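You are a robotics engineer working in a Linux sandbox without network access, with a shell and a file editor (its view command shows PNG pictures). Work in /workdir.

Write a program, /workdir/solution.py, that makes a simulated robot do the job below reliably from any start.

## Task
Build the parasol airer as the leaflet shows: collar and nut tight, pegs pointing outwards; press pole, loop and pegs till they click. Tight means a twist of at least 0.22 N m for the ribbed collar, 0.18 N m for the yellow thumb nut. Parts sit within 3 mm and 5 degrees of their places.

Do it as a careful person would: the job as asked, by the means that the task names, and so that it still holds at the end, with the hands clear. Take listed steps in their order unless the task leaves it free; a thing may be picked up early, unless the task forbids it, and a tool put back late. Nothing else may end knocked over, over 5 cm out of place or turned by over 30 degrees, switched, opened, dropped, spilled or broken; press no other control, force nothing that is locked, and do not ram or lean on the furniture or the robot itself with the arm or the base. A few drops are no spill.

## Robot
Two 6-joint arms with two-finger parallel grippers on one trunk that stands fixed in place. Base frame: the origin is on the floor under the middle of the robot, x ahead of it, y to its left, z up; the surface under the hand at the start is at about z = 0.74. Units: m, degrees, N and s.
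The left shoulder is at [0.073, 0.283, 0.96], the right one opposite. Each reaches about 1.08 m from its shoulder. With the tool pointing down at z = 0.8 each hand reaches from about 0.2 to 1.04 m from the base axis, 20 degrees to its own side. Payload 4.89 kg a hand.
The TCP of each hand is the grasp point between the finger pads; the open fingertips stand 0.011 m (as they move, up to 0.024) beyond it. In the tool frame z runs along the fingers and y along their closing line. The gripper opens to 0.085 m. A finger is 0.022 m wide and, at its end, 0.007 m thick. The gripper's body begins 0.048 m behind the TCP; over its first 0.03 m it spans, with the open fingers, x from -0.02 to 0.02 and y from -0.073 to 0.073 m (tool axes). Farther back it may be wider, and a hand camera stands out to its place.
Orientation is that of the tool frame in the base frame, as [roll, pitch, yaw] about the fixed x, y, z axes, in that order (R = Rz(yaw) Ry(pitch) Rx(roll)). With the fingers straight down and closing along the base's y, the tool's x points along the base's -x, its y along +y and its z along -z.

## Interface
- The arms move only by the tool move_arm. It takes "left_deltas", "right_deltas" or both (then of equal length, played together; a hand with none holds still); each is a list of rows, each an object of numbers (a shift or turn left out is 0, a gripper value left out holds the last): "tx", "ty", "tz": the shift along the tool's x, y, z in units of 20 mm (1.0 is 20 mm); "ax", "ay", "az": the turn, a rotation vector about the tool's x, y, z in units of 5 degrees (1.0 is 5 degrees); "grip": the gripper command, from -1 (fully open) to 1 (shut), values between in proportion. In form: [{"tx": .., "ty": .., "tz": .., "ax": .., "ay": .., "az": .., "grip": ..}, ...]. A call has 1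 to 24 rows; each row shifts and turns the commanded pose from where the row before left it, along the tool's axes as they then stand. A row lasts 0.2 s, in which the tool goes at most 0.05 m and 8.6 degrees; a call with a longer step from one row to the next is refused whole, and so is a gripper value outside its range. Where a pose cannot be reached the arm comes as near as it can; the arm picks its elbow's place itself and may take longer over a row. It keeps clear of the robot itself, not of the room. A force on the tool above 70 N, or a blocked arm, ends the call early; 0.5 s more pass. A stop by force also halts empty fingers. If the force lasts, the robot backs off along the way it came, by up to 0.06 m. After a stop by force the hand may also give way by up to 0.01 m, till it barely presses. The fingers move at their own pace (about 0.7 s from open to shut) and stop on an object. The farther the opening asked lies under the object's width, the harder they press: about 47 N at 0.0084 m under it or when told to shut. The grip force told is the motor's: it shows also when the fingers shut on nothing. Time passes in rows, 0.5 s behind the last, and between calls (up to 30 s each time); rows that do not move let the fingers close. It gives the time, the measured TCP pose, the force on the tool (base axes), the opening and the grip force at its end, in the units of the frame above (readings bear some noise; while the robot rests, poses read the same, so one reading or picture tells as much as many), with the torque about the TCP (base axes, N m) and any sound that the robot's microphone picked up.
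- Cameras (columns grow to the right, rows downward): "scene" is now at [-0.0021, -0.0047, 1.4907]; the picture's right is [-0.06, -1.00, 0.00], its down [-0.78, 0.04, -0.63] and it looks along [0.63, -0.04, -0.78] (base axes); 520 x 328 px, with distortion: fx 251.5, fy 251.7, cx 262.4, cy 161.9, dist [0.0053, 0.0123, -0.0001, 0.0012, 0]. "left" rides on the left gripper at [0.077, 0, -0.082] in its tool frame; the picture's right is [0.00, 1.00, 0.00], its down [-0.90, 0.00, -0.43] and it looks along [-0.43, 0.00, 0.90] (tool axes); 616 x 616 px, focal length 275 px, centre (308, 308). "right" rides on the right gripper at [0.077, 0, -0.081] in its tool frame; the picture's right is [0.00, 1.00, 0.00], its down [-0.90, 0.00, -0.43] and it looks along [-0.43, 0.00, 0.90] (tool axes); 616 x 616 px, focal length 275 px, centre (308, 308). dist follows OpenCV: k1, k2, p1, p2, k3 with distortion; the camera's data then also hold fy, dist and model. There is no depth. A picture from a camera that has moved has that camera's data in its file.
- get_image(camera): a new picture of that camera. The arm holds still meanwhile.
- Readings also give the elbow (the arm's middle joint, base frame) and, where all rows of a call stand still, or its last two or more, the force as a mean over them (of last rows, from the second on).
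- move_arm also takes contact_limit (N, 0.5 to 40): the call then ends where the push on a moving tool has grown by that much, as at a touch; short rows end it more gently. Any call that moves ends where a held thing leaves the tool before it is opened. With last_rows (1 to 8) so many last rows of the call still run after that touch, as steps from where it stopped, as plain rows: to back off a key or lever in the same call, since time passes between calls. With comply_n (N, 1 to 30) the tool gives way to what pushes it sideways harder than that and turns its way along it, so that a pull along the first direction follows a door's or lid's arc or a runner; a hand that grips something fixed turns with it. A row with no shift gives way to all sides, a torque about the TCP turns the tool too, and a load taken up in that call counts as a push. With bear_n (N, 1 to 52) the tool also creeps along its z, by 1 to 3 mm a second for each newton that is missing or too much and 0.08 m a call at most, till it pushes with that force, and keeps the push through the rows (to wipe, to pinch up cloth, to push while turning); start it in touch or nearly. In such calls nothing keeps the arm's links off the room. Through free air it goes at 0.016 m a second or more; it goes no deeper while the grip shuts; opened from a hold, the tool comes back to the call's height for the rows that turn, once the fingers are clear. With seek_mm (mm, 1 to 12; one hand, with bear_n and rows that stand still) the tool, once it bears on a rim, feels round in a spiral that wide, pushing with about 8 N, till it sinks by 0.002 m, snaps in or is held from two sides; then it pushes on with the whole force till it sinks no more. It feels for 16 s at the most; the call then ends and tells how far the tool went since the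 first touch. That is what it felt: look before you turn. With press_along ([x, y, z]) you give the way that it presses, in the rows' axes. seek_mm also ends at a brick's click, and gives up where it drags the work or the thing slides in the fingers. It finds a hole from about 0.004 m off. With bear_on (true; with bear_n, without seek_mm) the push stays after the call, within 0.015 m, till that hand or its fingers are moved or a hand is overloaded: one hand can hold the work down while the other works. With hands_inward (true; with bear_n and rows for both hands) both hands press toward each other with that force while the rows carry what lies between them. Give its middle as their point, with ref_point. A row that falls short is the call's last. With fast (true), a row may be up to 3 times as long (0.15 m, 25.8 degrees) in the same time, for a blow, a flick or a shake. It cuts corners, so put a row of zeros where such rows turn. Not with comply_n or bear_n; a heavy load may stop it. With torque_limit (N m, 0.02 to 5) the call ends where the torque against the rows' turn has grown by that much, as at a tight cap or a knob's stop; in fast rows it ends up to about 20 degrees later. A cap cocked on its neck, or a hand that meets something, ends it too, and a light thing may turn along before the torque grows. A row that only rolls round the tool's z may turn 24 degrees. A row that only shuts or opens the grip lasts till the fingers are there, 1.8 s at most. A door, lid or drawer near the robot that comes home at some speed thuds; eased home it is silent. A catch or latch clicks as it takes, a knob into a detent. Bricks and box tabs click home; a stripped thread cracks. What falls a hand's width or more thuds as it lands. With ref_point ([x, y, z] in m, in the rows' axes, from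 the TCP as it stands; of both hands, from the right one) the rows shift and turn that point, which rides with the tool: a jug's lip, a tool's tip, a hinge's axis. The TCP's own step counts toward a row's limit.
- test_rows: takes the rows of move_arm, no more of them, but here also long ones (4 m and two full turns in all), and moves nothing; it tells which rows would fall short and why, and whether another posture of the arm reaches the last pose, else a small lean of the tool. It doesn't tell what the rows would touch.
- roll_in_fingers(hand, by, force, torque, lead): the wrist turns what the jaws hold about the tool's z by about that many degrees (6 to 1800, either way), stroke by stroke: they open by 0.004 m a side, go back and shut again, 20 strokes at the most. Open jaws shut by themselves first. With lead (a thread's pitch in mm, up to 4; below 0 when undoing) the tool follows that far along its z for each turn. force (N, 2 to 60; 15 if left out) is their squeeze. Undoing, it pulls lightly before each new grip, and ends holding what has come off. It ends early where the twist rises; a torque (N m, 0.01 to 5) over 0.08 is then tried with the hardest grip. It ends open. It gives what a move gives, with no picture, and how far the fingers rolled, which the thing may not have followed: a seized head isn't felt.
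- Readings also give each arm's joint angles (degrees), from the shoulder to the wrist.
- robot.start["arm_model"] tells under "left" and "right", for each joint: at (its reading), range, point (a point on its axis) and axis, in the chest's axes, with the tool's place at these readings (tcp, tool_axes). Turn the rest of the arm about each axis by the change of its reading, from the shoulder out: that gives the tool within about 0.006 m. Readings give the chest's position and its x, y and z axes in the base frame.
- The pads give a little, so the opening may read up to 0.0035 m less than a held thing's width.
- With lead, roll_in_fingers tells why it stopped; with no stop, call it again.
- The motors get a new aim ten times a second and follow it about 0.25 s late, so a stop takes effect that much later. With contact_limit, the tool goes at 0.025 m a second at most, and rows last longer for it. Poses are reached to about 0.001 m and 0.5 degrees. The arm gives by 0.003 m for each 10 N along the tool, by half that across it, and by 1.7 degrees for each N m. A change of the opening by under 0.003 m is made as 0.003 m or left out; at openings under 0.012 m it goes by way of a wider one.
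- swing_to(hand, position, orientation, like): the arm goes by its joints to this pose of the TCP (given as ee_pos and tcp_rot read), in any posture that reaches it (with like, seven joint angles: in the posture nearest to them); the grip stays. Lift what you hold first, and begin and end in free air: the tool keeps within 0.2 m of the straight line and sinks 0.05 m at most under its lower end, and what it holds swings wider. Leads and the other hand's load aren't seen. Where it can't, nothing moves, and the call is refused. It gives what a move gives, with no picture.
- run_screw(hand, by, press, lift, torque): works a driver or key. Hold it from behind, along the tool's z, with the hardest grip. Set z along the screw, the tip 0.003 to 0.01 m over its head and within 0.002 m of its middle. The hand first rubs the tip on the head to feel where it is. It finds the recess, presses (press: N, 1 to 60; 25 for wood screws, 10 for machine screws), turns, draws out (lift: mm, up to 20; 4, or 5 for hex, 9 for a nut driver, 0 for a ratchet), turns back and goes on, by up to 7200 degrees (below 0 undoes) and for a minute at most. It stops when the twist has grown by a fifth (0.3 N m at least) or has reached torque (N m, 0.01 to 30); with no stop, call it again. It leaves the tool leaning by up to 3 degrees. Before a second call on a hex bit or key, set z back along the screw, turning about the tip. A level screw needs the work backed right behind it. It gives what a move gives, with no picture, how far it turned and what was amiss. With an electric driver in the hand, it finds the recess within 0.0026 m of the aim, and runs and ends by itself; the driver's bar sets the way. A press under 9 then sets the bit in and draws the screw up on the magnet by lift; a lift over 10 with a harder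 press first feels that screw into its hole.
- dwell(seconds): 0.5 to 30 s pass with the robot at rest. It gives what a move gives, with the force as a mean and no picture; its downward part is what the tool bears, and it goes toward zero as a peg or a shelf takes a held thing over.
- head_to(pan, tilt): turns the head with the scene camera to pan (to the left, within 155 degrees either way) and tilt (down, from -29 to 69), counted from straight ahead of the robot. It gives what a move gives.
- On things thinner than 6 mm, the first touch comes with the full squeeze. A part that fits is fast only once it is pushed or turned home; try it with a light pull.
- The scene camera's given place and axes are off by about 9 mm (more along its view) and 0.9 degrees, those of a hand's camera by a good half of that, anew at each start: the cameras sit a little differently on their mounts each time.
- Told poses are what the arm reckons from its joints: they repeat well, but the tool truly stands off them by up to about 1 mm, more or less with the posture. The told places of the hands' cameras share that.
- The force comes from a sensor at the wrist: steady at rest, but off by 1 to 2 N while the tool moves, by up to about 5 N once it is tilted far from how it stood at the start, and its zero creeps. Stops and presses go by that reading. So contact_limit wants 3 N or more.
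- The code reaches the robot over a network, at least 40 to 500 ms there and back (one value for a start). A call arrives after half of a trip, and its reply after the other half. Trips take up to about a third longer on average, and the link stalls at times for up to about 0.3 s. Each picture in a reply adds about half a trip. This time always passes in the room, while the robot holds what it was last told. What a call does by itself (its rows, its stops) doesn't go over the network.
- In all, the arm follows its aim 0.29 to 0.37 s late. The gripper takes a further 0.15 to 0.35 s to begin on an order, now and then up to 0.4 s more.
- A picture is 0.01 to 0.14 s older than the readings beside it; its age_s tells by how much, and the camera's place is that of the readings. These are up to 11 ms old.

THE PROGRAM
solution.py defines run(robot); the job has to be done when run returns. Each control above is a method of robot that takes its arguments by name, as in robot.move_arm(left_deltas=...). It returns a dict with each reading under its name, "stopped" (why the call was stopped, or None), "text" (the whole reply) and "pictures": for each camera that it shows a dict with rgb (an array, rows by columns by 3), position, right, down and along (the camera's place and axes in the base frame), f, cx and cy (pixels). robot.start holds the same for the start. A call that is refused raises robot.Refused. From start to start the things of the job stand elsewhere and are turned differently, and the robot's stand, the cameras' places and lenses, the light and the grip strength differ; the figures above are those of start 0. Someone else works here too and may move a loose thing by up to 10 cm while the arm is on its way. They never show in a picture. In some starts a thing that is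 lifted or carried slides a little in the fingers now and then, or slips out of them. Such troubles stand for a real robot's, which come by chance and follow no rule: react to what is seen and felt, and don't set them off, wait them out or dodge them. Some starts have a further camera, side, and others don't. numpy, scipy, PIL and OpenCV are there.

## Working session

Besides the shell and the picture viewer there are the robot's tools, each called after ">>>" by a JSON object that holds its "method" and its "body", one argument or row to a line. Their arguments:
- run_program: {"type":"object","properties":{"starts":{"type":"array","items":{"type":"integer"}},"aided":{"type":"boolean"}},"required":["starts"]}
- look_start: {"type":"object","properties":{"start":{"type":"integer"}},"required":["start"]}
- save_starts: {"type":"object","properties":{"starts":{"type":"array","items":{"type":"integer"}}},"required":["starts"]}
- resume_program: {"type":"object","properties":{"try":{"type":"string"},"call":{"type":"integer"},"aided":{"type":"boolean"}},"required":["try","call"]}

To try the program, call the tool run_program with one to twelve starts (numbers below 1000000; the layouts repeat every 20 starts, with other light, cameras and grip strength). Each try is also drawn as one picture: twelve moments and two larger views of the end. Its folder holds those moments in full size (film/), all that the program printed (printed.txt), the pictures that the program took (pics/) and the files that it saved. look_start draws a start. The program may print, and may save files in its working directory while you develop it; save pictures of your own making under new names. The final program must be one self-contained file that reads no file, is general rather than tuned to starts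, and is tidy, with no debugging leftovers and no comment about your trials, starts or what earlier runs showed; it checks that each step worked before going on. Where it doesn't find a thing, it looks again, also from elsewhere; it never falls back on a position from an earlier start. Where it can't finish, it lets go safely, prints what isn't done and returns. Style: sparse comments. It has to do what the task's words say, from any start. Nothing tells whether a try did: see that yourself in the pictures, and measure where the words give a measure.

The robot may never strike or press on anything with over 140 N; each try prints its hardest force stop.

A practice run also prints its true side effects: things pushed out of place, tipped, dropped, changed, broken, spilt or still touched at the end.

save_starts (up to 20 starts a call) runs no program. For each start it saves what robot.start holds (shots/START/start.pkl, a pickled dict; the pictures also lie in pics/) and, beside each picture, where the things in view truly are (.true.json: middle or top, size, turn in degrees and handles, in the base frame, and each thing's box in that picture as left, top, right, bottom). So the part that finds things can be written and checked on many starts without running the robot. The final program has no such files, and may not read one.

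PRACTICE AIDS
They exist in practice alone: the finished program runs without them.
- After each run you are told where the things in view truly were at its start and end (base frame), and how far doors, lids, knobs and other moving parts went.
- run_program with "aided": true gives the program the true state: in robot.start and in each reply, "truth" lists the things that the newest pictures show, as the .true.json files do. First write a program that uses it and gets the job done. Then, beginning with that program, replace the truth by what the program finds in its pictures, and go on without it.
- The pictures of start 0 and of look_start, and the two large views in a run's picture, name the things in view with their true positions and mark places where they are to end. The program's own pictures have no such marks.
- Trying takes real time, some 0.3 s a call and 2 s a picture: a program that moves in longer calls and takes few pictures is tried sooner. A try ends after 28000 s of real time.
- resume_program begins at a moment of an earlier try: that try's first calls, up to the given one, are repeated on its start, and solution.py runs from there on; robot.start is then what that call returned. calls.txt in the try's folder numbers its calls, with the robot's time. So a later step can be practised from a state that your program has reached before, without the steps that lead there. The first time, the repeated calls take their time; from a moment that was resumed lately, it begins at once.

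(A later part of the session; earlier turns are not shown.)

```bash
cd /workdir/dev; cat mB_build.py
```

```text
from mA_carry import *


# ---------------------------------------------------------------- putting the airer together

def up(mm):
    return shift(0, 0, mm * MM)


class Joint:
    """How a part goes onto its host: its seat and the turns that are alike; the heights over the seat (mm) at which it
    is surely on, first meets the host, and is held to look; and the spot on the host to look at, with its radius."""

    def __init__(self, host, seat, step, on, lead, hover, mark, near):
        self.host, self.seat, self.step, self.on, self.lead, self.hover = host, seat, step, on, lead, hover
        self.mark, self.near = np.array(mark) * MM, near * MM


JOINTS = dict(
    dish=Joint('foot', up(17.5), 15, 6, 30, 45, (0, 0, 47), 80),
    gasket=Joint('foot', up(21.3), 15, 26, 26, 40, (0, 0, 47), 30),
    collar=Joint('foot', up(26), 15, 11, 21, 35, (0, 0, 47), 30),
    pole=Joint('foot', up(17.5) @ turn(Z, 30), 60, 6, 30, 44, (0, 0, 47), 23),
    hub=Joint('pole', up(136.3), 60, 5, 24, 78, (0, 0, 165), 50),
    arm=Joint('hub', up(22.2) @ shift(0.01925, 0, 0), 60, 7, 17, 28, (0, 0, 22), 40),
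    disc=Joint('pole', up(171), 15, 6, 35, 45, (0, 0, 185), 42),
    nut=Joint('pole', up(180.2), 15, 12, 26, 36, (0, 0, 190), 33),
    loop=Joint('pole', up(197.6), 60, 4.5, 8.5, 22, (0, 0, 195), 33),
    peg=Joint('arm', up(11.5) @ shift(0.108, 0, 0), 360, 7.5, 9.5, 22, (108, 0, 12), 35))
CLICKS = dict(pole=(0, 0, 0.2055), loop=(0, 0, 0.0468), peg=(0.002, 0, 0.012))  # where to press each
THREADS = dict(collar=(2, 0.38), nut=(1.25, 0.32))  # pitch in mm, twist in N m
THREAD_START = 6.2  # mm over the seat


class Place(Thing):
    """A part as it is to sit on its host."""

    def __init__(self, kind, pose, host):
        super().__init__(kind, pose)
        self.host, self.hover, self.cost = host, JOINTS[kind].hover * MM, 0.0


class Airer(Handling):
    def fitted(self, *kinds):
        return [t for t in self.built if t.kind in kinds]

    def places(self, kind):
        """The free places for a kind of part; those that would overhang the racks cost most."""
        joint = JOINTS[kind]
        places = [Place(kind, host.pose @ turn(Z, spin) @ joint.seat, host) for host in self.fitted(joint.host) for spin in range(0, 360, joint.step)]
        for place in places:
            place.cost = 5 * (place.middle - self.built[0].middle) @ (-0.4, 1, 0) + 0.7 if KIT[kind] > 1 else 0
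        return [place for place in places if all(norm(t.middle - place.middle) > 0.03 for t in self.fitted(kind))]

    def hover(self, hold, seat):
        """Holds the part over its seat on the host and looks at both; returns the place as it is seen."""
        hand, host, joint = hold.hand, hold.part.host, JOINTS[hold.part.kind]
        self.make_room(hand, hold.tool)
        over, mark = up(joint.hover) @ host.pose @ seat @ inv(hand.load.pose), apply(host.pose, joint.mark)
        room, views = self.room(hand), []
        peeks = (up(10) @ shift(unit(over[:3, :3] @ way * (1, 1, 0)) * 0.035) @ over for way in (-X, Y, -Y))
        for pose in [T for T in peeks if Route(hand, room, hand.gap, hand.load).gaps(T).min() > 0.006][:1]:
            self.travel(hand, pose, room=room)
            views.append(self.snap(hand))
        self.travel(hand, over, room=room)
        self.spot = mark
        held, view = self.see_load(hand, views)
        views.append(view)
        for view in views:
            view.blockers += hand.held(view.pose @ inv(hand.mount))
        group = [host] if held.kind == 'peg' else [t for t in self.built if t.kind not in ('arm', 'peg')]
        turns = 0.2, 0.2, dict(pole=8, hub=2.5, arm=2.5, peg=2.5).get(held.kind, 0.1)
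        seen = best_fit(views, host.carrying(group), slack((1.5, 1.5, 0.5), turns), self.things(*group), mark, near=joint.near)
        for mm in (4, 8):
            if seen.support < 0.55:
                wide = slack((mm, mm, 0.5), turns)
                seen = clearly_better(best_fit(views, host.carrying(group), wide, self.things(*group), mark, near=joint.near, searches=3), seen)
        log('goal', difference(host.pose, seen.pose, self.board.pose, mark), '%.2f %.0f' % (seen.support, seen.seen))
        if seen.support < (0.36 if held.kind == 'peg' else 0.25):
            self.checked.discard('nut')
            raise Trouble(f'the {host.kind} is not where it was')
        move = np.r_[apply(seen.pose, joint.mark) - mark, log_rot(seen.pose @ inv(host.pose))] * (1, 1, 0, 0, 0, 1)
        self.move_built(displaced(move, mark), group if held.kind == 'peg' else self.built)
        draw(self, 'hover_' + held.kind, views[0], [t for t in group if norm(t.middle - mark) < 0.1], box=(*views[0].project(mark), 90))
        return host.pose @ seat

    def height(self, hand, goal):
        return (hand.held()[0].pose[2, 3] - goal[2, 3]) / MM

    def drift(self, hand, goal):
        return (hand.held()[0].pose - goal)[:3, 3] * (1, 1, 0)

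    def strays(self, hand, goal):
        return norm(self.drift(hand, goal)) > 0.005

    def lower(self, hand, goal):
        """Lowers the part onto its place until it bears on something."""
        T, joint = goal @ inv(hand.load.pose), JOINTS[hand.load.kind]
        self.line(hand, up(joint.hover - 5) @ T, step=0.01)
        heights = [joint.hover - 5]
        while heights[-1] > -5:
            heights.append(heights[-1] - (2 if heights[-1] < joint.lead + 3 else 4))
        self.play({hand: [up(z) @ T for z in heights[1:]]}, contact_limit=7)

    def bear(self, hand, poses, **options):
        self.play({hand: poses}, bear_n=10, press_along=(-hand.aim[2, :3]).tolist(), **options)

    def press(self, hand, seat, stall=48, most=48):
        """Pushes straight down, harder step by step, until there is a click; seat is the tool's height there, and the
        push ends at the stall force while the tool is well above it."""
        start, free = hand.aim, hand.force[2]
        for depth in range(3, 39, 3):
            height = hand.pose[2, 3] - seat
            if self.clicked or hand.force[2] - free > (stall if height > 0.0045 else most) or height < -0.007:
                break
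            if self.play({hand: [up(1.5 - depth) @ start, up(-depth) @ start]})['stopped']:
                break
        self.rest(hand)

    def is_on(self, hand, goal):
        log('height %.1f' % self.height(hand, goal), v1(self.drift(hand, goal)[:2], 1000))
        return self.clicked or (self.height(hand, goal) < JOINTS[hand.load.kind].on and not self.strays(hand, goal))

    def feel_on(self, hand, goal, reach):
        """Feels for the place with a part that bears on its rim."""
        kind = hand.load.kind
        self.bear(hand, [hand.aim] * 3)
        if not self.is_on(hand, goal):
            self.bear(hand, [hand.aim] * 2, seek_mm=reach)
        if kind in ('pole', 'hub', 'arm') and not self.is_on(hand, goal) and not self.strays(hand, goal):
            self.bear(hand, [about(turn(Z, a), goal[:3, 3]) @ hand.aim for a in (2, 4, 6, 3, 0, -2, -4, -6, -3, 0)])
        if self.is_on(hand, goal) and kind not in CLICKS:
            self.line(hand, up(-3 - max(self.height(hand, goal), 0)) @ hand.aim, step=0.002, contact_limit=7)

    def press_peg(self, hand, goal, reach, stall):
        """Finds the pin with a peg and presses it on; says whether it is down on it."""
        if not self.clicked and (not self.is_on(hand, goal) or reach > 3):
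            before = self.height(hand, goal)
            self.bear(hand, [hand.aim] * 2, seek_mm=reach)
            stall = 30 if self.height(hand, goal) < before - 2 else stall
            if not self.clicked and self.height(hand, goal) < 2.5 and self.strays(hand, goal):
                return False
        self.press(hand, (goal @ inv(hand.load.pose))[2, 3], stall, 36)
        if self.clicked:
            return True
        held, _ = self.see_load(hand, doubt=2)
        return self.height(hand, goal) < 3 and angle(held.pose[:3, 2], Z) < 8

    def insert(self, hold):
        """Brings the held part onto its place, feeling for it if need be; returns its pose there."""
        hand, kind = hold.hand, hold.part.kind
        seat, self.clicked = inv(hold.part.host.pose) @ hold.part.pose, False
        for reach, stall in ((2.5, 17), (4, 23), (5, 30)):
            goal = self.hover(hold, seat)
            if kind == 'gasket':
                T, hand.load = goal @ inv(hand.load.pose), None
                self.line(hand, up(14) @ T, step=0.004, contact_limit=7)
                return goal
            self.lower(hand, goal)
            if kind != 'peg' and not self.is_on(hand, goal):
                self.feel_on(hand, goal, reach)
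            if kind in ('pole', 'loop') and self.is_on(hand, goal):
                self.press(hand, (goal @ inv(hand.load.pose))[2, 3], stall)
                if not self.clicked:
                    self.see_load(hand, doubt=2)
            if self.press_peg(hand, goal, reach, stall) if kind == 'peg' else self.is_on(hand, goal):
                dragged = shift(self.drift(hand, goal) * self.strays(hand, goal))
                self.move_built(dragged, self.built)
                return dragged @ up(THREAD_START if kind in THREADS else 0) @ goal
            self.line(hand, up(JOINTS[kind].hover - self.height(hand, goal)) @ hand.pose, step=0.008)
        raise Trouble(f'the {kind} does not go onto its place')

    def count_in(self, thing, clicked):
        thing.home = clicked if thing.kind in CLICKS else thing.kind not in ('gasket', *THREADS)
        self.built.append(thing)

    def add(self, holds):
        hold = self.fetch(holds)
        with self.trying(hold) as hand:
            thing = Thing(hold.part.kind, self.insert(hold))
        self.count_in(thing, self.clicked)
        self.back_off(hand, hold.opening)
        if not self.clicked and thing.kind != 'gasket' and not self.sits(thing, [self.snap(hand)]):
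            self.confirm(thing)

    def confirm(self, thing):
        if not self.sits(thing, self.views_of(thing.middle, CLOSE_VIEWS, 0.2, 3)):
            self.built.remove(thing)
            self.spot = thing.middle
            raise Trouble(f'the {thing.kind} did not stay in its place')

    def sits(self, thing, views):
        """Whether the views show a part where it was put; a peg may have swung aside with its arm."""
        play = 3 if thing.kind == 'peg' else 1
        turns = (1, 2.5, 2) if thing.kind == 'arm' else (1, 1, dict(nut=12, hub=3).get(thing.kind, 1))
        seen = best_fit(views, thing, slack((play, play, 1), turns, thing.pose), self.things(thing), thing.pose[:3, 3])
        log('after', thing.kind, difference(thing.pose, seen.pose, thing.pose, thing.pose[:3, 3]), '%.2f %.0f' % (seen.support, seen.seen))
        draw(self, 'after_' + thing.kind, views[0], [seen]) if views else None
        return seen.support > 0.35 and norm((seen.pose - thing.pose)[:3, 3] / (play, play, 1)) < 0.004 and angle(seen.pose[:3, 2], Z) < 7

    def reach(self, thing, grasps, plays):
        """Brings open fingers about a part of the airer."""
        room, self.spot = Room(self.things(thing), self.board), thing.middle
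        holds = [Hold(hand, g, thing, room, plays, g.cost + 2 * norm(hand.pose[:3, 3] - thing.middle)) for hand in self.hands for g in grasps]
        for hold in best_holds(self.wary(holds), 1):
            with self.trying(hold) as hand:
                self.come_to(hold)
                self.approach(hand, hold.tool)
            return hold
        raise Trouble(f'the {thing.kind} is out of reach')

    def send_home(self, thing):
        self.spot = thing.middle
        if thing.kind == 'gasket':
            self.push_gasket(thing)
        elif thing.kind in THREADS:
            self.tighten(thing)
        else:
            self.push_top(thing)
        thing.home = True

    def push_gasket(self, gasket):
        """Slides the gasket down the foot's boss with the fingertips, across it and across again."""
        hand, gap = self.right, 0.046
        for yaw in (90, 0):
            T = pointing_down(gasket.pose[:3, 3] + (4.7 * MM + fingertip(gap)) * Z, yaw)
            self.make_room(hand, T)
            self.travel(hand, up(34) @ T, gap)
            self.line(hand, up(-18) @ T, step=0.003, contact_limit=35)
            height = (hand.pose[2, 3] - T[2, 3]) / MM
            log('gasket at %.1f' % height)
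            self.line(hand, up(34) @ T, step=0.012)
        if height < -3:
            self.built.remove(gasket)
        if abs(height) > 3:
            raise Trouble('the gasket does not lie on the dish')

    def push_top(self, thing):
        """Presses a part that has not clicked yet with shut fingertips."""
        hold = self.reach(thing, pinches([np.array(CLICKS[thing.kind]) / MM + 5 * Z], Y, 0, (0,), spins=range(0, 180, 45)), (0,))
        self.clicked = False
        self.press(hold.hand, hold.tool[2, 3] - 0.005)
        self.back_off(hold.hand)
        if not self.clicked:
            self.confirm(thing)
            print(f'The {thing.kind} sits in its place and was pressed hard, but no click was heard.')

    def tighten(self, thing):
        pitch, twist = THREADS[thing.kind]
        joint, width = JOINTS[thing.kind], FITTING[thing.kind][0].width
        seat = (self.fitted(joint.host)[0].pose @ joint.seat)[2, 3]
        hold = self.reach(thing, across(width / MM, 2 * thing.shape.middle[2] / MM, (2.5,), 30), (14, 10))
        hand = hold.hand

        def roll(degrees, torque):
            reply = self.call('roll_in_fingers', hand=hand.name, by=degrees, lead=pitch * np.sign(degrees), torque=torque, force=20)
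            self.rest(hand)
            turns = np.sign(degrees) * abs(float(re.search(r'fingers rolled: (\S+)', reply['text'])[1])) / 360
            thing.pose[2, 3] = max(thing.pose[2, 3] - turns * pitch * MM, seat)
            return 'stopped' in reply['text']
        snug = any(roll(1500, 0.07) for _ in range(6))
        if snug and thing.pose[2, 3] > seat + 0.003:  # too early: the thread may be crossed
            roll(-400, 0.5)
            snug = any(roll(1500, 0.07) for _ in range(6))
        tight = snug and self.wring(hand, twist, width, hold.opening)
        log('tight', tight, '%.1f' % ((thing.pose[2, 3] - seat) / MM))
        self.back_off(hand, hold.opening)
        if not tight:
            self.confirm(thing)
            raise Trouble(f'the {thing.kind} is not tight')
        early, thing.pose[2, 3] = thing.pose[2, 3] > seat + 0.003, seat
        if early:
            self.confirm(thing)

    def wring(self, hand, twist, width, opening):
        """Turns on in small steps until the wrist feels the twist; says whether it did."""
        for _ in range(4):
            self.line(hand, hand.aim @ turn(Z, min(hand.arm.solve(hand.aim)['roll'] - 20, 0)))
            free = hand.moment[2]
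            self.grip(hand, 0)
            if abs(hand.gap - width) > 0.006:
                break
            while hand.arm.solve(hand.aim)['roll'] > -150:
                felt = hand.moment[2] - free
                log('twist %.2f' % felt)
                if felt > twist:
                    return True
                self.play({hand: [hand.aim @ turn(Z, np.clip((twist - felt) / 0.08, 1.5, 4))]})
            self.grip(hand, opening)
        return False

    def see_arms(self):
        """Measures how the arms stand; returns by how many degrees each one that is there is off its place."""
        hub, arms = self.fitted('hub')[0], self.fitted('arm')
        views, errors = self.views_of(apply(hub.pose, 0.03 * Z), ((-60, 12), (60, 12), (0, 12), *CLOSE_VIEWS), 0.2, 2), {}
        if len(views) < 2:
            raise Trouble('the arms cannot be seen')
        top = self.fitted('arm', 'peg')
        star = best_fit(views, hub.carrying(top), slack((1, 1, 0.1), (0.01, 0.01, 6)), self.things(hub, *top), limit=80)
        log('star', difference(hub.pose, star.pose, self.board.pose, hub.middle), '%.2f' % star.support)
        self.move_built(star.pose @ inv(hub.pose), self.built if apart(star.pose, hub.pose)[1] > 7 else top)
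        for arm in arms:
            pegs = [t for t in self.fitted('peg') if norm(t.pose[:3, 3] - apply(arm.pose, 0.108 * X)) < 0.03]
            seen = best_fit(views, arm, slack((0.5, 0.8, 0.4), (0.1, 0.4 if self.fitted('nut') else 2, 3), arm.pose), self.things(arm, *pegs), arm.pose[:3, 3])
            if seen.support > 0.3:
                self.move_built(seen.pose @ inv(arm.pose), [arm, *pegs])
                errors[arm] = wrap(heading(apply(inv(hub.pose), arm.middle)), 60), wrap(heading(hub.pose[:3, :3].T @ arm.pose[:3, 0]), 60)
            log('arm', rel(self, arm.pose), '%.2f' % seen.support, np.array(errors.get(arm, 0)))
        draw(self, 'arms', views[0], arms)
        return errors

    def straighten_arms(self):
        """Sets right the arms that the nut has dragged round, by closing the fingers lightly where each should stand."""
        hub = self.fitted('hub')[0]
        for _ in range(3):
            crooked = [arm for arm, (off, skew) in self.see_arms().items() if abs(off) > 1.7 or abs(skew) > 3]
            for arm in crooked:
                spin = 60 * np.round(heading(apply(inv(hub.pose), arm.middle)) / 60)
                pegs = [t for t in self.fitted('peg') if norm(t.pose[:3, 3] - apply(arm.pose, 0.108 * X)) < 0.03]
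                self.move_built(hub.pose @ turn(Z, spin) @ JOINTS['arm'].seat @ inv(arm.pose), [arm, *pegs])
                hand = self.reach(arm, pinches([(80, 0, 5.75)], Y, 10, (4,), TILTS), (40, 30)).hand
                place = hand.aim
                self.grip(hand, 0.0105)
                for _ in range(4):
                    lag = (place - hand.pose)[:3, 3] * (1, 1, 0)
                    if norm(lag) > 0.6 * MM:
                        self.play({hand: [shift(0.8 * lag) @ hand.aim] * 2})
                self.rest(hand)
                self.back_off(hand, 0.03)
            if not crooked:
                return
```

```bash
cd /workdir/dev; cat mC_job.py
```

```text
from mB_build import *


# ---------------------------------------------------------------- the job

ORDER = ('dish', 'gasket', 'collar', 'pole', 'hub', 'arm', 'disc', 'nut', 'loop', 'peg')


class Job(Airer):
    def __init__(self, robot):
        super().__init__(robot)
        self.asides, self.troubled = 0, False

    def canopy(self, kind):
        """The arms, or the pegs, as they will stand in the end."""
        seat = JOINTS['arm'].seat @ (JOINTS['peg'].seat if kind == 'peg' else np.eye(4))
        return [Thing(kind, self.fitted('hub')[0].pose @ turn(Z, spin) @ seat) for spin in range(0, 360, 60)]

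    def will_be_covered(self, thing, kind):
        """Whether the arms, or the pegs, will make a loose part harder to take."""
        if kind not in thing.covered:
            gone = [t for t in self.loose if ORDER.index(t.kind) <= ORDER.index(thing.kind)]
            thing.covered[kind] = (norm((thing.middle - self.built[0].middle)[:2]) < 0.33 and
                                   self.hardship(thing, self.canopy(kind), gone) > min(self.hardship(thing, [], gone) + 0.6, 5))
        return thing.covered[kind]

    def nudge(self, thing, limit=np.inf, without=()):
        """Pushes a thing to where it is easier to take; says whether it did."""
        low = apply(inv(self.board.pose) @ thing.pose, thing.shape.hull)[:, 2].min() < 0.03
        touch = low and self.asides <= 24 and self.pushing(thing, limit, without)
        if touch:
            self.asides += 1
            self.push(*touch)
            self.look_again(thing.middle)
        return bool(touch)

    def carry_out(self, holds):
        """Fits a part or lays it aside, unless its grasp is so poor that a push is better."""
        pick = holds[0]
        if pick.cost > 2.4 and pick.grasp not in FITTING[pick.part.kind] and self.nudge(pick.part, pick.cost - 0.7):
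            return
        if isinstance(holds[-1].part, Place):
            self.add(holds)
        else:
            self.asides += 1
            self.lay_down(self.fetch(holds))
            self.look_again(self.spot)

    def remove(self, thing, kind, depth=2):
        """Fits a loose thing if its turn has come, else lays it aside, clears its way or pushes it out; says whether it did."""
        holds = (thing.kind == kind and self.plan([thing], self.places(kind))) or (self.asides <= 24 and self.aside(thing))
        if holds:
            self.carry_out(holds)
            return True
        return self.asides <= 24 and (
            (depth > 0 and any(self.remove(other, kind, depth - 1) for other in self.blockers(thing)))
            or self.nudge(thing, without=self.loose)
            or (depth > 0 and any(self.remove(other, kind, 0) for other in self.neighbours(thing)[:3])))

    def adopt(self, things):
        """Counts one of the things as fitted if it is seen to sit in a free place; says whether one does."""
        for thing, place in itertools.product(things, self.places(things[0].kind)):
            off = (thing.pose - place.pose)[:3, 3]
            if norm(off[:2]) < (0.011 if thing.kind == 'peg' else 0.003) and abs(off[2]) < min(JOINTS[thing.kind].on, 8) * MM and apart(thing.pose, place.pose)[1] < 9:
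                self.loose.remove(thing)
                self.count_in(Thing(thing.kind, shift(off * Z) @ place.pose if thing.kind in THREADS else place.pose), False)
                return True
        return False

    def step(self, kind):
        """Fits one part of a kind, or moves one thing to that end."""
        if not any(t.kind == kind and is_sure(t) for t in self.loose):
            self.search([kind])
        things = [t for t in self.loose if t.kind == kind]
        things = [t for t in things if is_sure(t)] or things
        if not things:
            raise Missing(f'no {kind} is to be seen')
        if self.adopt(things):
            return
        if KIT[kind] > 1:
            urgent = [t for t in self.loose if self.will_be_covered(t, kind)]
            urgent.sort(key=lambda t: (t.kind == kind, norm(t.middle - self.built[0].middle)))
            log('urgent', [(t.kind, v1(t.middle - self.board.pose[:3, 3], 1000, 0)) for t in urgent])
            if any(self.remove(thing, kind) for thing in urgent):
                return
        holds = self.plan(things, self.places(kind))
        if holds:
            self.carry_out(holds)
        elif not any(self.remove(thing, kind) for thing in things):
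            self.spot = things[0].middle
            raise Trouble(f'there is no way to take the {kind}')

    def check_arms(self):
        seen = self.see_arms()
        for arm in self.fitted('arm'):
            if arm not in seen:
                self.confirm(arm)

    def work(self):
        """Does the next piece of the job; says whether there was one."""
        for kind in ORDER:
            for thing in [t for t in self.fitted(kind) if not t.home]:
                self.send_home(thing)
                return True
            if len(self.fitted(kind)) < KIT[kind]:
                self.checked.discard(kind)
                self.step(kind)
                return True
            if kind in ('arm', 'nut', 'peg') and kind not in self.checked:
                self.check_arms() if kind == 'arm' else self.straighten_arms()
                self.checked.add(kind)
                return True
        return False

    def recover(self):
        for spot in self.free_hands():
            if spot is not None:
                self.look_again(spot, 0.26 if norm((spot - self.built[0].middle)[:2]) < 0.2 else 0.1)
        self.search([kind for kind in KIT if KIT[kind] > sum(t.kind == kind for t in self.built + self.loose)])

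    def build(self):
        troubles, best = 0, 0
        with contextlib.suppress(Trouble):
            self.search(('arm', 'peg'))
        while troubles < 12:
            try:
                checkpoint(self, '%03d' % self.robot.n)
                if self.troubled:
                    self.recover()
                    self.troubled = False
                if not self.work():
                    return
            except Exception as trouble:
                print(f'Hitch: {trouble}')
                log('TROUBLE', repr(trouble), '' if isinstance(trouble, Trouble) else traceback.format_exc()[-700:])
                self.troubled, done = True, sum(t.home for t in self.built)
                troubles, best = getattr(trouble, 'weight', 1) + (0 if done > best else troubles), max(best, done)

    def leave(self):
        for tidy in (self.free_hands, lambda: self.make_room(self.left), lambda: self.make_room(self.right)):
            with contextlib.suppress(Trouble):
                tidy()
        for kind in ORDER:
            short = KIT[kind] - sum(t.home for t in self.fitted(kind))
            if short:
                print(f'Not done: {kind} ({short} of {KIT[kind]})')
```

```bash
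cd /workdir/dev; cat mA_carry.py; cat m8_grasp.py
```

```text
from m9_handle import *


# ---------------------------------------------------------------- picking, passing and laying down

class Handling(Planner):
    @contextlib.contextmanager
    def trying(self, hold):
        """Remembers a hold with which something went wrong."""
        try:
            yield hold.hand
        except Trouble:
            self.failed.append((hold.hand, hold.tool))
            raise

    def back_off(self, hand, gap=None):
        if gap is not None:
            hand.load = None
            self.grip(hand, gap)
        self.line(hand, hand.pose @ shift(0, 0, -BACK_OFF))

    def close_lightly(self, hand, gap):
        """Closes till the pads just touch, since squeezed rubber folds and drops; says whether they do."""
        width = 0
        for _ in range(12):
            self.grip(hand, gap)
            if hand.squeeze < 1.3 and hand.gap < width + 0.25 * MM:
                return True
            if hand.squeeze < 1.3:
                gap -= 0.35 * MM
            else:
                width, gap = hand.gap, gap + (0.3 * hand.squeeze - 0.2) * MM
            self.grip(hand, gap + 0.005)
        return False

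    def close_on(self, hold):
        hand, kind = hold.hand, hold.part.kind
        closed = self.close_lightly(hand, hold.grasp.width - 1.6 * MM) if kind == 'gasket' else self.grip(hand, 0)
        if not closed or not max(0.002, hold.grasp.width - 0.007) < hand.gap < hold.grasp.width + 0.005:
            self.back_off(hand, hold.opening)
            raise Trouble(f'the fingers did not close on the {kind}')
        hand.load = hold.load()

    def approach(self, hand, T):
        """Goes to a grasp from behind, feeling for what may be in the way."""
        poses = self.track(hand, [T @ shift(0, 0, -0.018)], 0.012, 8) + [T @ shift(0, 0, -k * 0.003) for k in range(5, -1, -1)]
        if self.play({hand: poses}, contact_limit=10)['stopped'] and apart(hand.pose, T)[0] > 0.003:
            self.back_off(hand)
            raise Trouble('the fingers met something on their way in')

    def come_to(self, hold):
        ready = hold.tool @ shift(0, 0, -BACK_OFF)
        self.make_room(hold.hand, hold.tool, ready)
        self.travel(hold.hand, ready, hold.opening)

    def pick(self, hold):
        thing, self.spot = hold.part, hold.part.middle
        with self.trying(hold) as hand:
            self.come_to(hold)
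            view, others = self.snap(hand), self.things(thing)
            seen = fit([view], thing, slack((1.5, 1.5, 0.3), (1, 1, 3)), others)
            log('pre', thing.kind, difference(thing.pose, seen.pose, self.board.pose, thing.middle), '%.2f %.0f' % (seen.support, seen.seen))
            draw(self, 'pre_' + thing.kind, view, [seen])
            contact = apply(hold.tool, fingertip(hold.grasp.width) * Z)
            change = apply(seen.pose @ inv(thing.pose), contact) - contact
            if seen.seen > 40 and (seen.support < 0.33 or norm(change) > 0.004 or apart(seen.pose, thing.pose)[1] > 8):
                thing.merit = 0
                raise Trouble(f'the {thing.kind} is not where it was')
            self.approach(hand, shift(change) @ hold.tool)
            self.close_on(hold)
            self.loose.remove(thing)
            way = [shift(change) @ T for T in hold.way_out]
            on_airer = thing.middle[2] > self.board.pose[2, 3] + 0.14
            if self.line(hand, *way, step=0.008, contact_limit=32 if on_airer else 12)['stopped']:
                self.line(hand, shift(change + 2 * MM * Z) @ hold.tool, step=0.008, contact_limit=8)
                self.back_off(hand, hold.opening)
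                raise Trouble(f'the {thing.kind} is caught on something')

    def see_load(self, hand, earlier=(), doubt=1):
        """Finds the held part in a new view of the hand's camera and in earlier ones; returns it and the new view."""
        view = self.snap(hand)
        views = [v.moved_to(view.pose, self.things()) for v in (view, *earlier)]
        held, pivot = hand.held()[0], apply(hand.pose, (fingertip(hand.gap) - 0.007) * Z)
        spread = slack((1.5, 0.4, 1), (1.5, 3, 1.5), hand.pose) * doubt
        seen = best_fit(views, held, spread, pivot=pivot, margin=0.11)
        if seen.support < 0.5:
            seen = clearly_better(best_fit(views, held, 3 * spread, pivot=pivot, searches=3), seen)
        log('held', held.kind, difference(held.pose, seen.pose, hand.pose, pivot), '%.2f %.0f' % (seen.support, seen.seen))
        draw(self, 'held_' + held.kind, view, [seen])
        if hand.gap < 0.002 or (seen.seen > 40 and seen.support < (0.33 if held.kind == 'gasket' else 0.25)):
            raise Trouble(f'the {held.kind} is not held as it was')
        hand.load = seen.at(inv(hand.pose) @ seen.pose)
        return seen, view

    def hand_over(self, give, take):
        with self.trying(give) as giver:
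            self.make_room(giver, give.tool)
            self.travel(giver, give.tool)
            self.spot = give.part.middle
        seen, _ = self.see_load(giver, doubt=1.5)
        with self.trying(take) as taker:
            room, grasp, views = self.room(taker), seen.pose @ take.grasp.pose, []
            sides = (grasp @ turn(axis, side) @ shift(0, 0, -0.07) for side in (28, -28, 15, -15) for axis in (X, Y))
            for pose in [T for T in sides if room.clearance(taker, T, take.opening) > 0.01][:1] + [grasp @ shift(0, 0, -0.04)]:
                self.travel(taker, pose, take.opening, room)
                views.append(self.snap(taker))
            again = best_fit(views, seen, slack(2.5, 2.5, grasp), pivot=grasp[:3, 3])
            log('taker sees', len(views), difference(seen.pose, again.pose, taker.pose, grasp[:3, 3]), '%.2f' % again.support)
            draw(self, 'take0', views[0], [again]), draw(self, 'take', views[-1], [again])
            if again.support < 0.3:
                raise Trouble(f'the {seen.kind} is not held out as it should be')
            self.approach(taker, again.pose @ take.grasp.pose)
            self.close_on(take)
        self.back_off(giver, give.opening)

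    def fetch(self, holds):
        log('plan', holds[0].part.kind, rel(self, holds[0].part.pose), ' | '.join('%s %.2f w%.0f o%.0f %s' % (h.hand.name, h.cost, h.grasp.width * 1000, h.opening * 1000, rel(self, h.tool)) for h in holds))
        self.pick(holds[0])
        if len(holds) > 2:
            self.hand_over(*holds[1:3])
        return holds[-1]

    def lay_down(self, hold):
        with self.trying(hold) as hand:
            self.make_room(hand, hold.tool)
            self.travel(hand, hold.lift())
            self.spot = hold.part.middle
            self.line(hand, shift(0, 0, -MM) @ hold.tool, step=0.006, contact_limit=5)
        self.back_off(hand, hold.opening)
        hold.part.merit = 0.5
        self.loose.append(hold.part)

    def push(self, hold, way):
        log('push', hold.part.kind, rel(self, hold.part.pose), v1(way, 1000), hold.hand.name, rel(self, hold.tool))
        self.spot = hold.part.middle
        with self.trying(hold) as hand:
            self.come_to(hold)
            self.approach(hand, hold.tool)
            self.line(hand, shift(way + RUN_UP * unit(way)) @ hold.tool, step=0.006, contact_limit=8)
            way = np.clip((hand.pose - hold.tool)[:3, 3] @ unit(way) - RUN_UP, 0, None) * unit(way)
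            self.line(hand, shift(way) @ hold.tool)
            self.back_off(hand)
        hold.part.pose = shift(way) @ hold.part.pose

    def put_away(self, hand):
        hold = self.resting_place(hand, Grasp(inv(hand.load.pose), hand.gap, 0, True), hand.held()[0])
        if hold:
            self.lay_down(hold)

    def put_down_here(self, hand):
        held = hand.held()[0]
        drop, self.spot = apply(held.pose, held.shape.hull)[:, 2].min() - self.board.pose[2, 3], held.middle
        self.line(hand, shift(0, 0, -max(drop, MM)) @ hand.aim, step=0.006, contact_limit=5)
        self.back_off(hand, min(hand.gap + 0.008, OPEN))

    def free_hands(self):
        """Lays down what the hands still hold; returns the spots where things may now lie."""
        spots = [self.spot]
        for hand, put in itertools.product(self.hands, (self.put_away, self.put_away, self.put_down_here)):
            if hand.load and (hand.gap < 0.002 or (hand.squeeze < 10 and hand.load.kind != 'gasket')):
                hand.load = None
            if hand.load:
                with contextlib.suppress(Trouble):
                    put(hand)
                spots += [] if self.spot is spots[-1] else [self.spot]
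        return spots[::-1]
from m7_survey import *


# ---------------------------------------------------------------- ways to hold the parts

class Grasp:
    """The tool's pose in a part's axes, the part's width there, and what speaks against holding it so."""

    def __init__(self, pose, width, cost, clear=None):
        self.pose, self.width, self.cost, self.clear = pose, width, cost, clear

    def spares(self, shape):
        """Whether the pads alone touch the part."""
        if self.clear is None:
            P = apply(inv(self.pose), shape.points)
            self.clear = min(gripper(min(self.width + gap, OPEN)).distance(P).min() for gap in (0.005, 0.016)) > 1.5 * MM
        return self.clear


def pinches(points, closing, width, depths, tilts=(0,), spins=(0,), cost=lambda point, tilt, camera: 0):
    """Grasps from above whose fingertips pass a point by a depth (mm), the approach tilted about the closing line."""
    grasps = []
    for point, tilt, depth, side, spin in itertools.product(points, tilts, depths, (1, -1), spins):
        z = rotvec(closing * np.radians(tilt)) @ -Z
        pose = axes(z, side * closing, np.array(point) * MM + z * (depth * MM - fingertip(width * MM)))
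        grasps.append(Grasp(turn(Z, spin) @ pose, width * MM, 0.15 * depths.index(depth) + cost(point, tilt, pose[:3, 0]), True))
    return grasps


def across(width, height, depths, step=15):
    return pinches([(0, 0, height / 2)], Y, width, depths, spins=range(0, 180, step))


TILTS = (0, 20, -20, 40, -40)
FITTING = dict(
    dish=pinches([(0, 69.4, 12)], Y, 3.6, (6, 3), spins=range(0, 360, 15)),
    gasket=across(57.4, 4.7, (4.5, 1.2)), collar=across(58.5, 15.8, (5, 2)), hub=across(57.4, 22.2, (3, 0), 10),
    disc=across(57, 8.8, (3.4, 2)), nut=across(31.5, 14, (4.5, 2)),
    pole=pinches([(0, 0, z) for z in (60, 75, 90, 105)], X, 16, (6, 3, 0), (45, -45, 55, -55), (0, 60, 120),
                 lambda point, tilt, camera: abs(point[2] - 100) / 40),
    arm=pinches([(x, 0, 5.75) for x in range(14, 95, 8)], Y, 10, (7, 4, 2), TILTS,
                cost=lambda point, tilt, camera: abs(point[0] - 18) / 40 + abs(tilt) / 60 + 0.8 * (camera[0] > 0)),
    peg=pinches([(3, 0, 6)], Y, 13.6, (4.5, 3), TILTS, cost=lambda point, tilt, camera: abs(tilt) / 60 + 0.5 * (camera[0] > 0)),
    loop=pinches([(0, 0, 29.5)], Y, 5.8, (12, 8, 4), TILTS[:3], cost=lambda point, tilt, camera: abs(tilt) / 15))


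def found_grasps(thing):
    """Grasps on a part as it lies, wherever two opposite faces of it can meet the pads."""
    shape, upward, grasps = thing.shape, thing.pose[2, :3], []
    spins = (0, 90) if thing.kind in ('arm', 'peg') else (0, 60, 120) if thing.kind == 'pole' else range(0, 180, 30)
    for face, skew, tilt in itertools.product([Z] + [turn(Z, spin)[:3, 0] for spin in spins], (0, 13, -13, 26, -26), TILTS + (55, -55)):
        level = unit(cross(face, upward))
        closing = rotvec(level * np.radians(skew)) @ face
        if abs(face @ upward) > 0.9 or abs(closing @ upward) > 0.6:
            continue
        widest = 0.018 if thing.kind == 'peg' and abs(face[1]) > 0.5 else 0.078
        T = axes(rotvec(closing * np.radians(tilt)) @ cross(closing, level), closing)
        Q = np.column_stack([shape.points @ T[:3, :3], shape.skin[:, 3:] @ face, shape.points @ face])
        for x in np.arange(Q[:, 0].min() - 0.001, Q[:, 0].max() + 0.001, max(0.003, np.ptp(Q[:, 0]) / 22)):
            slab = Q[np.abs(Q[:, 0] - x) < 0.012]
            for tip in slab[:, 2].min() + np.array([5, 7.5, 10, 13, 17]) * MM:
                outer = slab[slab[:, 2] < tip + 0.5 * MM]
                q = outer[(outer[:, 2] < tip - 2.2 * MM) & (np.abs(outer[:, 0] - x) < 0.009)]
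                if len(q) < 4 or np.ptp(q[:, 4]) < np.ptp(outer[:, 4]) - 0.3 * MM:
                    continue
                low, high = outer[:, 1].min(), outer[:, 1].max()
                sides = (q[:, 1] < low + 1.3 * MM) & (q[:, 3] < -0.85), (q[:, 1] > high - 1.3 * MM) & (q[:, 3] > 0.85)
                a, b = (q[side, 0] for side in sides)
                touch, width = min(len(a), len(b)) * shape.spacing ** 2, high - low
                if touch > 15 and 0.003 < width < widest and max(a.min(), b.min()) < min(a.max(), b.max()) + 0.1 * width:
                    pose = T @ shift(x, (low + high) / 2, tip - fingertip(width))
                    cost = (skew / 15) ** 2 + max(0, 1 - touch / 110) + ((np.r_[a, b].mean() - x) / 0.007) ** 2 + 0.8 * (width > 0.07)
                    if thing.kind == 'loop':  # fingertips ride over round wire unless they reach well past its middle
                        cost += max(0, 4.4 - min(tip - q[side, 2].mean() for side in sides) / MM) / 1.5
                    grasps += [Grasp(pose @ turn(Z, side), width, cost) for side in (0, 180)]
    return grasps


def touches(thing, direction):
    """Shut fingertips set beside a part as it lies, to push it in a direction."""
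    T = axes(Z, cross(Z, direction), apply(thing.pose, thing.shape.points.mean(0)))
    P, grasps = apply(inv(T) @ thing.pose, thing.shape.points), []
    for yaw, lean, offset in itertools.product(range(0, 360, 45), (0, 20, -20), (0, 6, -6, 14, -14, 28, -28)):
        pose = pointing_down((0, offset * MM, 0), yaw, lean) @ shift(0, 0, -fingertip(0))
        G = apply(pose, gripper(0).points)
        rise = P[:, 2].min() + 2.5 * MM - G[:, 2].min()
        G = G[G[:, 2] + rise < max(P[:, 2].max(), P[:, 2].min() + 6 * MM)]
        met = P[(P[:, 1] > G[:, 1].min()) & (P[:, 1] < G[:, 1].max())]
        if len(met) and np.ptp(met[:, 1]) > 4 * MM:
            first = met[met[:, 0] < met[:, 0].min() + 1.5 * MM].mean(0)
            cost = abs(first[1]) / 0.015 + abs(first[1] - offset * MM) / 0.01 + abs(lean) / 40
            grasps.append(Grasp(inv(thing.pose) @ T @ shift(first[0] - G[:, 0].max() - RUN_UP, 0, rise) @ pose, 0, cost, True))
    return grasps


BACK_OFF, RUN_UP = 0.05, 0.005
PLAY_IN, PLAY_OUT = (16, 11, 7), (10, 6)


def awkwardness(hand, T):
    q = hand.arm.solve(T)
    if q['leeway'] < LEEWAY:
        return np.inf
    wrist = 0.3 * (q['roll'] / 150) ** 4 + 0.3 * ((q['bend'] - 90) / 60) ** 4 + 0.5 * (q['pitch'] / 100) ** 4
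    return (angle(T[:3, 2], -Z) / 50) ** 2 + wrist + max(0, 1 - q['leeway'] / 20)


class Hold:
    """A hand with a grasp on a part that is at a pose in a room; its opening is known once it has been checked."""

    def __init__(self, hand, grasp, part, room, plays, cost=0.0, rise=0.0):
        self.hand, self.grasp, self.part, self.room, self.plays, self.rise = hand, grasp, part, room, plays, rise
        self.tool, self.opening, self.way_out, self.checked = part.pose @ grasp.pose, None, None, False
        self.cost = cost + awkwardness(hand, self.tool)

    def check(self):
        """Finds the widest opening that leaves room about the fingers, and adds a cost for tightness."""
        if not self.checked:
            self.checked, best = True, np.inf
            shut = self.room.clearance(self.hand, self.tool, self.grasp.width) if self.grasp.spares(self.part.shape) else 0
            if self.rise and shut > 0.7 * MM:
                shut = min(shut, *(self.room.clearance(self.hand, shift(0, 0, self.rise * k) @ self.tool, self.grasp.width) for k in (0.5, 1)))
            for k, play in enumerate(self.plays):
                gap, least = min(self.grasp.width + play * MM, OPEN), shut
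                for back in (0, 0.012, 0.03, BACK_OFF):
                    if least > 0.7 * MM:
                        least = min(least, self.room.clearance(self.hand, self.tool @ shift(0, 0, -back), gap))
                cost = 0.3 * k + 0.3 * max(0, 3 - least / MM)
                if least > 0.7 * MM and cost < best:
                    self.opening, best = gap, cost
                if best <= 0.3 * (k + 1):
                    break
            self.cost += best
        return self.cost < np.inf

    def load(self):
        return self.part.at(inv(self.grasp.pose))

    def lift(self):
        """The pose to which the part is raised straight, before it is carried off."""
        if self.rise:
            return shift(0, 0, self.rise) @ self.tool
        T, need = self.tool, min(self.room.clearance(self.hand, self.tool, self.grasp.width), 0.003)
        for k in range(1, 9):
            higher = shift(0, 0, 0.004 * k) @ self.tool
            if self.room.clearance(self.hand, higher, self.grasp.width) < need:
                break
            T = higher
        return T

    def is_reachable(self):
        """Whether the hand can get there and away again."""
        self.way_out = (Route(self.hand, self.room, self.opening, None).leads_out(self.tool @ shift(0, 0, -BACK_OFF))
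                        and Route(self.hand, self.room, self.grasp.width, self.load()).leads_out(self.lift()))
        if not self.way_out:
            self.cost = np.inf
        return self.cost < np.inf


def best_holds(holds, count, patience=200):
    good = []
    for hold in sorted((h for h in holds if h.cost < np.inf), key=lambda h: h.cost)[:patience]:
        if len(good) >= count and hold.cost > sorted(h.cost for h in good)[count - 1]:
            break
        if hold.check():
            good.append(hold)
    return sorted(good, key=lambda h: h.cost)[:count]


def first_reachable(holds):
    return next((hold for hold in best_holds(holds, 6) if hold.is_reachable()), None)


def pick_holds(hands, thing, room, grasps):
    centre = thing.shape.points.mean(0)
    grasps = [g for g in grasps if g.clear is not False and thing.pose[2, :3] @ g.pose[:3, 2] < -0.4]
    grasps = [g for g in grasps if not room.surely_blocks(thing.pose @ g.pose, min(g.width + 0.007, OPEN))]
    return [Hold(hand, g, thing, room, PLAY_IN, g.cost + 3 * max(0, -hand.side * thing.middle[1] - 0.05) + 8 * norm(g.pose[:3, 3] - centre))
            for hand in hands for g in grasps]


def grips_agree(giving, taking, spare=0.014):
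    """Whether a second hand can come to its grasp and the first can let go, without touching each other."""
    if angle(giving.pose[:3, 2], taking.pose[:3, 2]) < 60:
        return False
    bodies = [Thing('hand', giving.pose, shape) for shape in (gripper(giving.width + spare), gripper(giving.width), CAMERA_HOUSING)]
    for back, shape in itertools.product((0, 0.025), (gripper(taking.width + spare), gripper(taking.width), CAMERA_HOUSING)):
        P = apply(taking.pose @ shift(0, 0, -back), shape.points[::3])
        if min(body.distance(P).min() for body in bodies) < 0.005:
            return False
    return True


def meetings(giver, giving, taker, taking, spots):
    """Poses of a part in the air for passing it from hand to hand, the easiest first."""
    across = (giving.pose[:3, 2] - taking.pose[:3, 2]) * taker.side
    middle = (giving.pose[:3, 3] + taking.pose[:3, 3]) / 2
    down = giving.pose[:3, 2] + taking.pose[:3, 2] + 1e-3 * giving.pose[:3, 0]
    found, level = [], axes(-Z, Y) @ inv(axes(down, across, middle))
    for yaw, spin in itertools.product((0, 25, -25, 50, -50), range(0, 360, 20)):
        turned = turn(Z, yaw) @ turn(Y, spin) @ level
        if max(turned[2, :3] @ g.pose[:3, 2] for g in (giving, taking)) < 0.1:
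            for cost, spot in spots:
                part = shift(spot) @ turned
                found.append((cost + awkwardness(giver, part @ giving.pose) + awkwardness(taker, part @ taking.pose), part))
    return [pair for pair in sorted(found, key=lambda pair: pair[0]) if pair[0] < np.inf]
```

```bash
cd /workdir/dev; cat show.py; ls /workdir/runs/033_start63 /workdir/runs/034_start60 | head -40; python3 show.py 034 low up
```

```text
#!/usr/bin/env python3
# show.py RUN [glob ...] : montage of the overlay pictures of a run
import sys,glob; from mont import mont; from PIL import Image
d=glob.glob('/workdir/runs/%s*'%sys.argv[1])[0]; F=sorted(sum([glob.glob(d+'/o_*%s*.jpg'%g) for g in (sys.argv[2:] or [''])],[]))[-20:]
n=len(F); cols=4 if n>6 else 3 if n>4 else max(n,1) if n<4 else 4
mont([Image.open(f) for f in F],cols if n<=12 else 5,scale=1 if n<=8 else .8 if n<=12 else .7); print(n)
/workdir/runs/033_start63:
calls.txt
film
film.png
log.txt
o_038_pre_gasket.jpg
o_047_held_gasket.jpg
o_047_hover_gasket.jpg
o_050_low.jpg
o_052_up.jpg
pics
printed.txt
solution.py
v_038_pre_gasket.pkl
v_047_held_gasket.pkl
v_047_hover_gasket.pkl
v_050_low.pkl
v_052_up.pkl

/workdir/runs/034_start60:
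calls.txt
film
film.png
log.txt
o_038_pre_gasket.jpg
o_047_held_gasket.jpg
o_047_hover_gasket.jpg
o_050_low.jpg
o_052_up.jpg
o_055_low.jpg
o_057_up.jpg
pics
printed.txt
solution.py
v_038_pre_gasket.pkl
v_047_held_gasket.pkl
v_047_hover_gasket.pkl
v_050_low.pkl
v_052_up.pkl
v_055_low.pkl
4
```

View /workdir/pics/a.png

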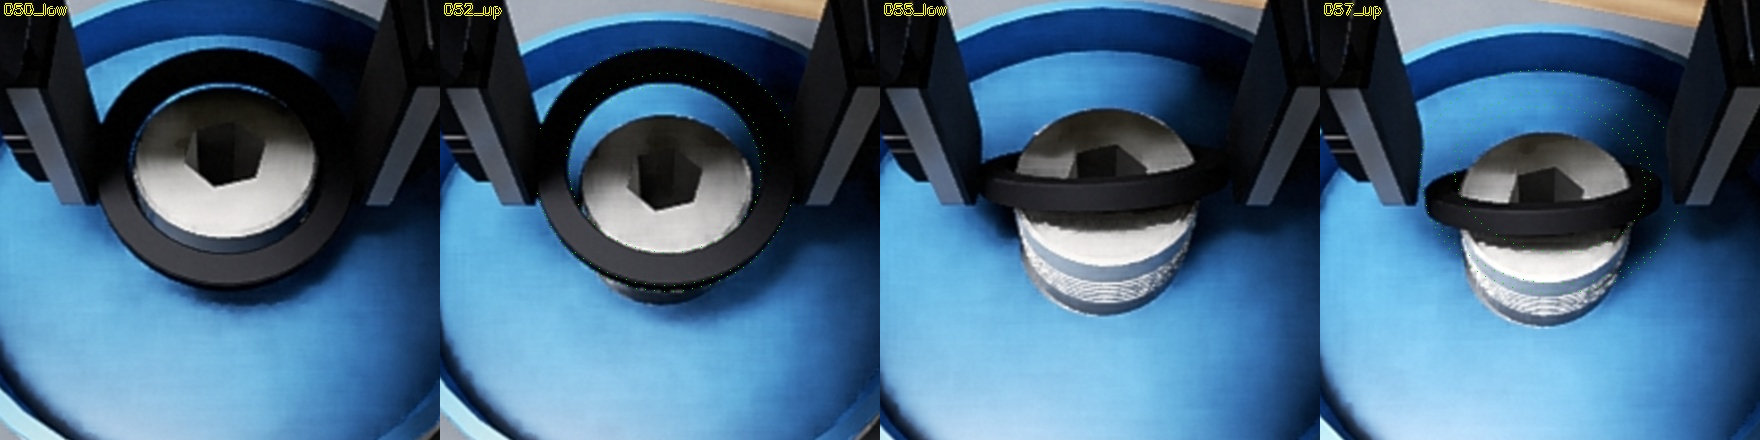

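```bash
cd /workdir/dev; grep -n "gasket" m*.py | cut -c1-220
```

```text
m3_parts.py:70:    gasket=knob(21.6, 28.7, 4.7, 2),
m5_find.py:6:COLOURS = dict(dish='blue', hub='blue', disc='blue', gasket='black', collar='white', loop='white', arm='white',
m5_find.py:9:ROUND = ('dish', 'gasket', 'collar', 'hub', 'disc', 'nut')
m5_find.py:189:    tops = level + np.array([-9, 0, dict(gasket=10, disc=7.5).get(thing.kind, 0)]) * MM
m5_find.py:204:                  gasket=[shift(-0.1, -0.345, 0.01)], disc=[shift(-0.168, -0.25, 0.0075)])
m7_survey.py:7:KIT = dict(peg=6, arm=6, dish=1, hub=1, disc=1, nut=1, gasket=1, collar=1, loop=1, pole=1)
m8_grasp.py:37:    gasket=across(57.4, 4.7, (4.5, 1.2)), collar=across(58.5, 15.8, (5, 2)), hub=across(57.4, 22.2, (3, 0), 10),
mA_carry.py:38:        closed = self.close_lightly(hand, hold.grasp.width - 1.6 * MM) if kind == 'gasket' else self.grip(hand, 0)
mA_carry.py:90:        if hand.gap < 0.002 or (seen.seen > 40 and seen.support < (0.33 if held.kind == 'gasket' else 0.25)):
mA_carry.py:160:            if hand.load and (hand.gap < 0.002 or (hand.squeeze < 10 and hand.load.kind != 'gasket')):
mB_build.py:21:    gasket=Joint('foot', up(21.3), 15, 26, 26, 40, (0, 0, 47), 30),
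mB_build.py:155:            if kind == 'gasket':
mB_build.py:174:        thing.home = clicked if thing.kind in CLICKS else thing.kind not in ('gasket', *THREADS)
mB_build.py:183:        if not self.clicked and thing.kind != 'gasket' and not self.sits(thing, [self.snap(hand)]):
mB_build.py:214:        if thing.kind == 'gasket':
mB_build.py:215:            self.push_gasket(thing)
mB_build.py:222:    def push_gasket(self, gasket):
mB_build.py:223:        """Slides the gasket down the foot's boss with the fingertips, across it and across again."""
mB_build.py:226:            T = pointing_down(gasket.pose[:3, 3] + (4.7 * MM + fingertip(gap)) * Z, yaw)
mB_build.py:231:            log('gasket at %.1f' % height)
mB_build.py:234:            self.built.remove(gasket)
mB_build.py:236:            raise Trouble('the gasket does not lie on the dish')
mC_job.py:6:ORDER = ('dish', 'gasket', 'collar', 'pole', 'hub', 'arm', 'disc', 'nut', 'loop', 'peg')
```

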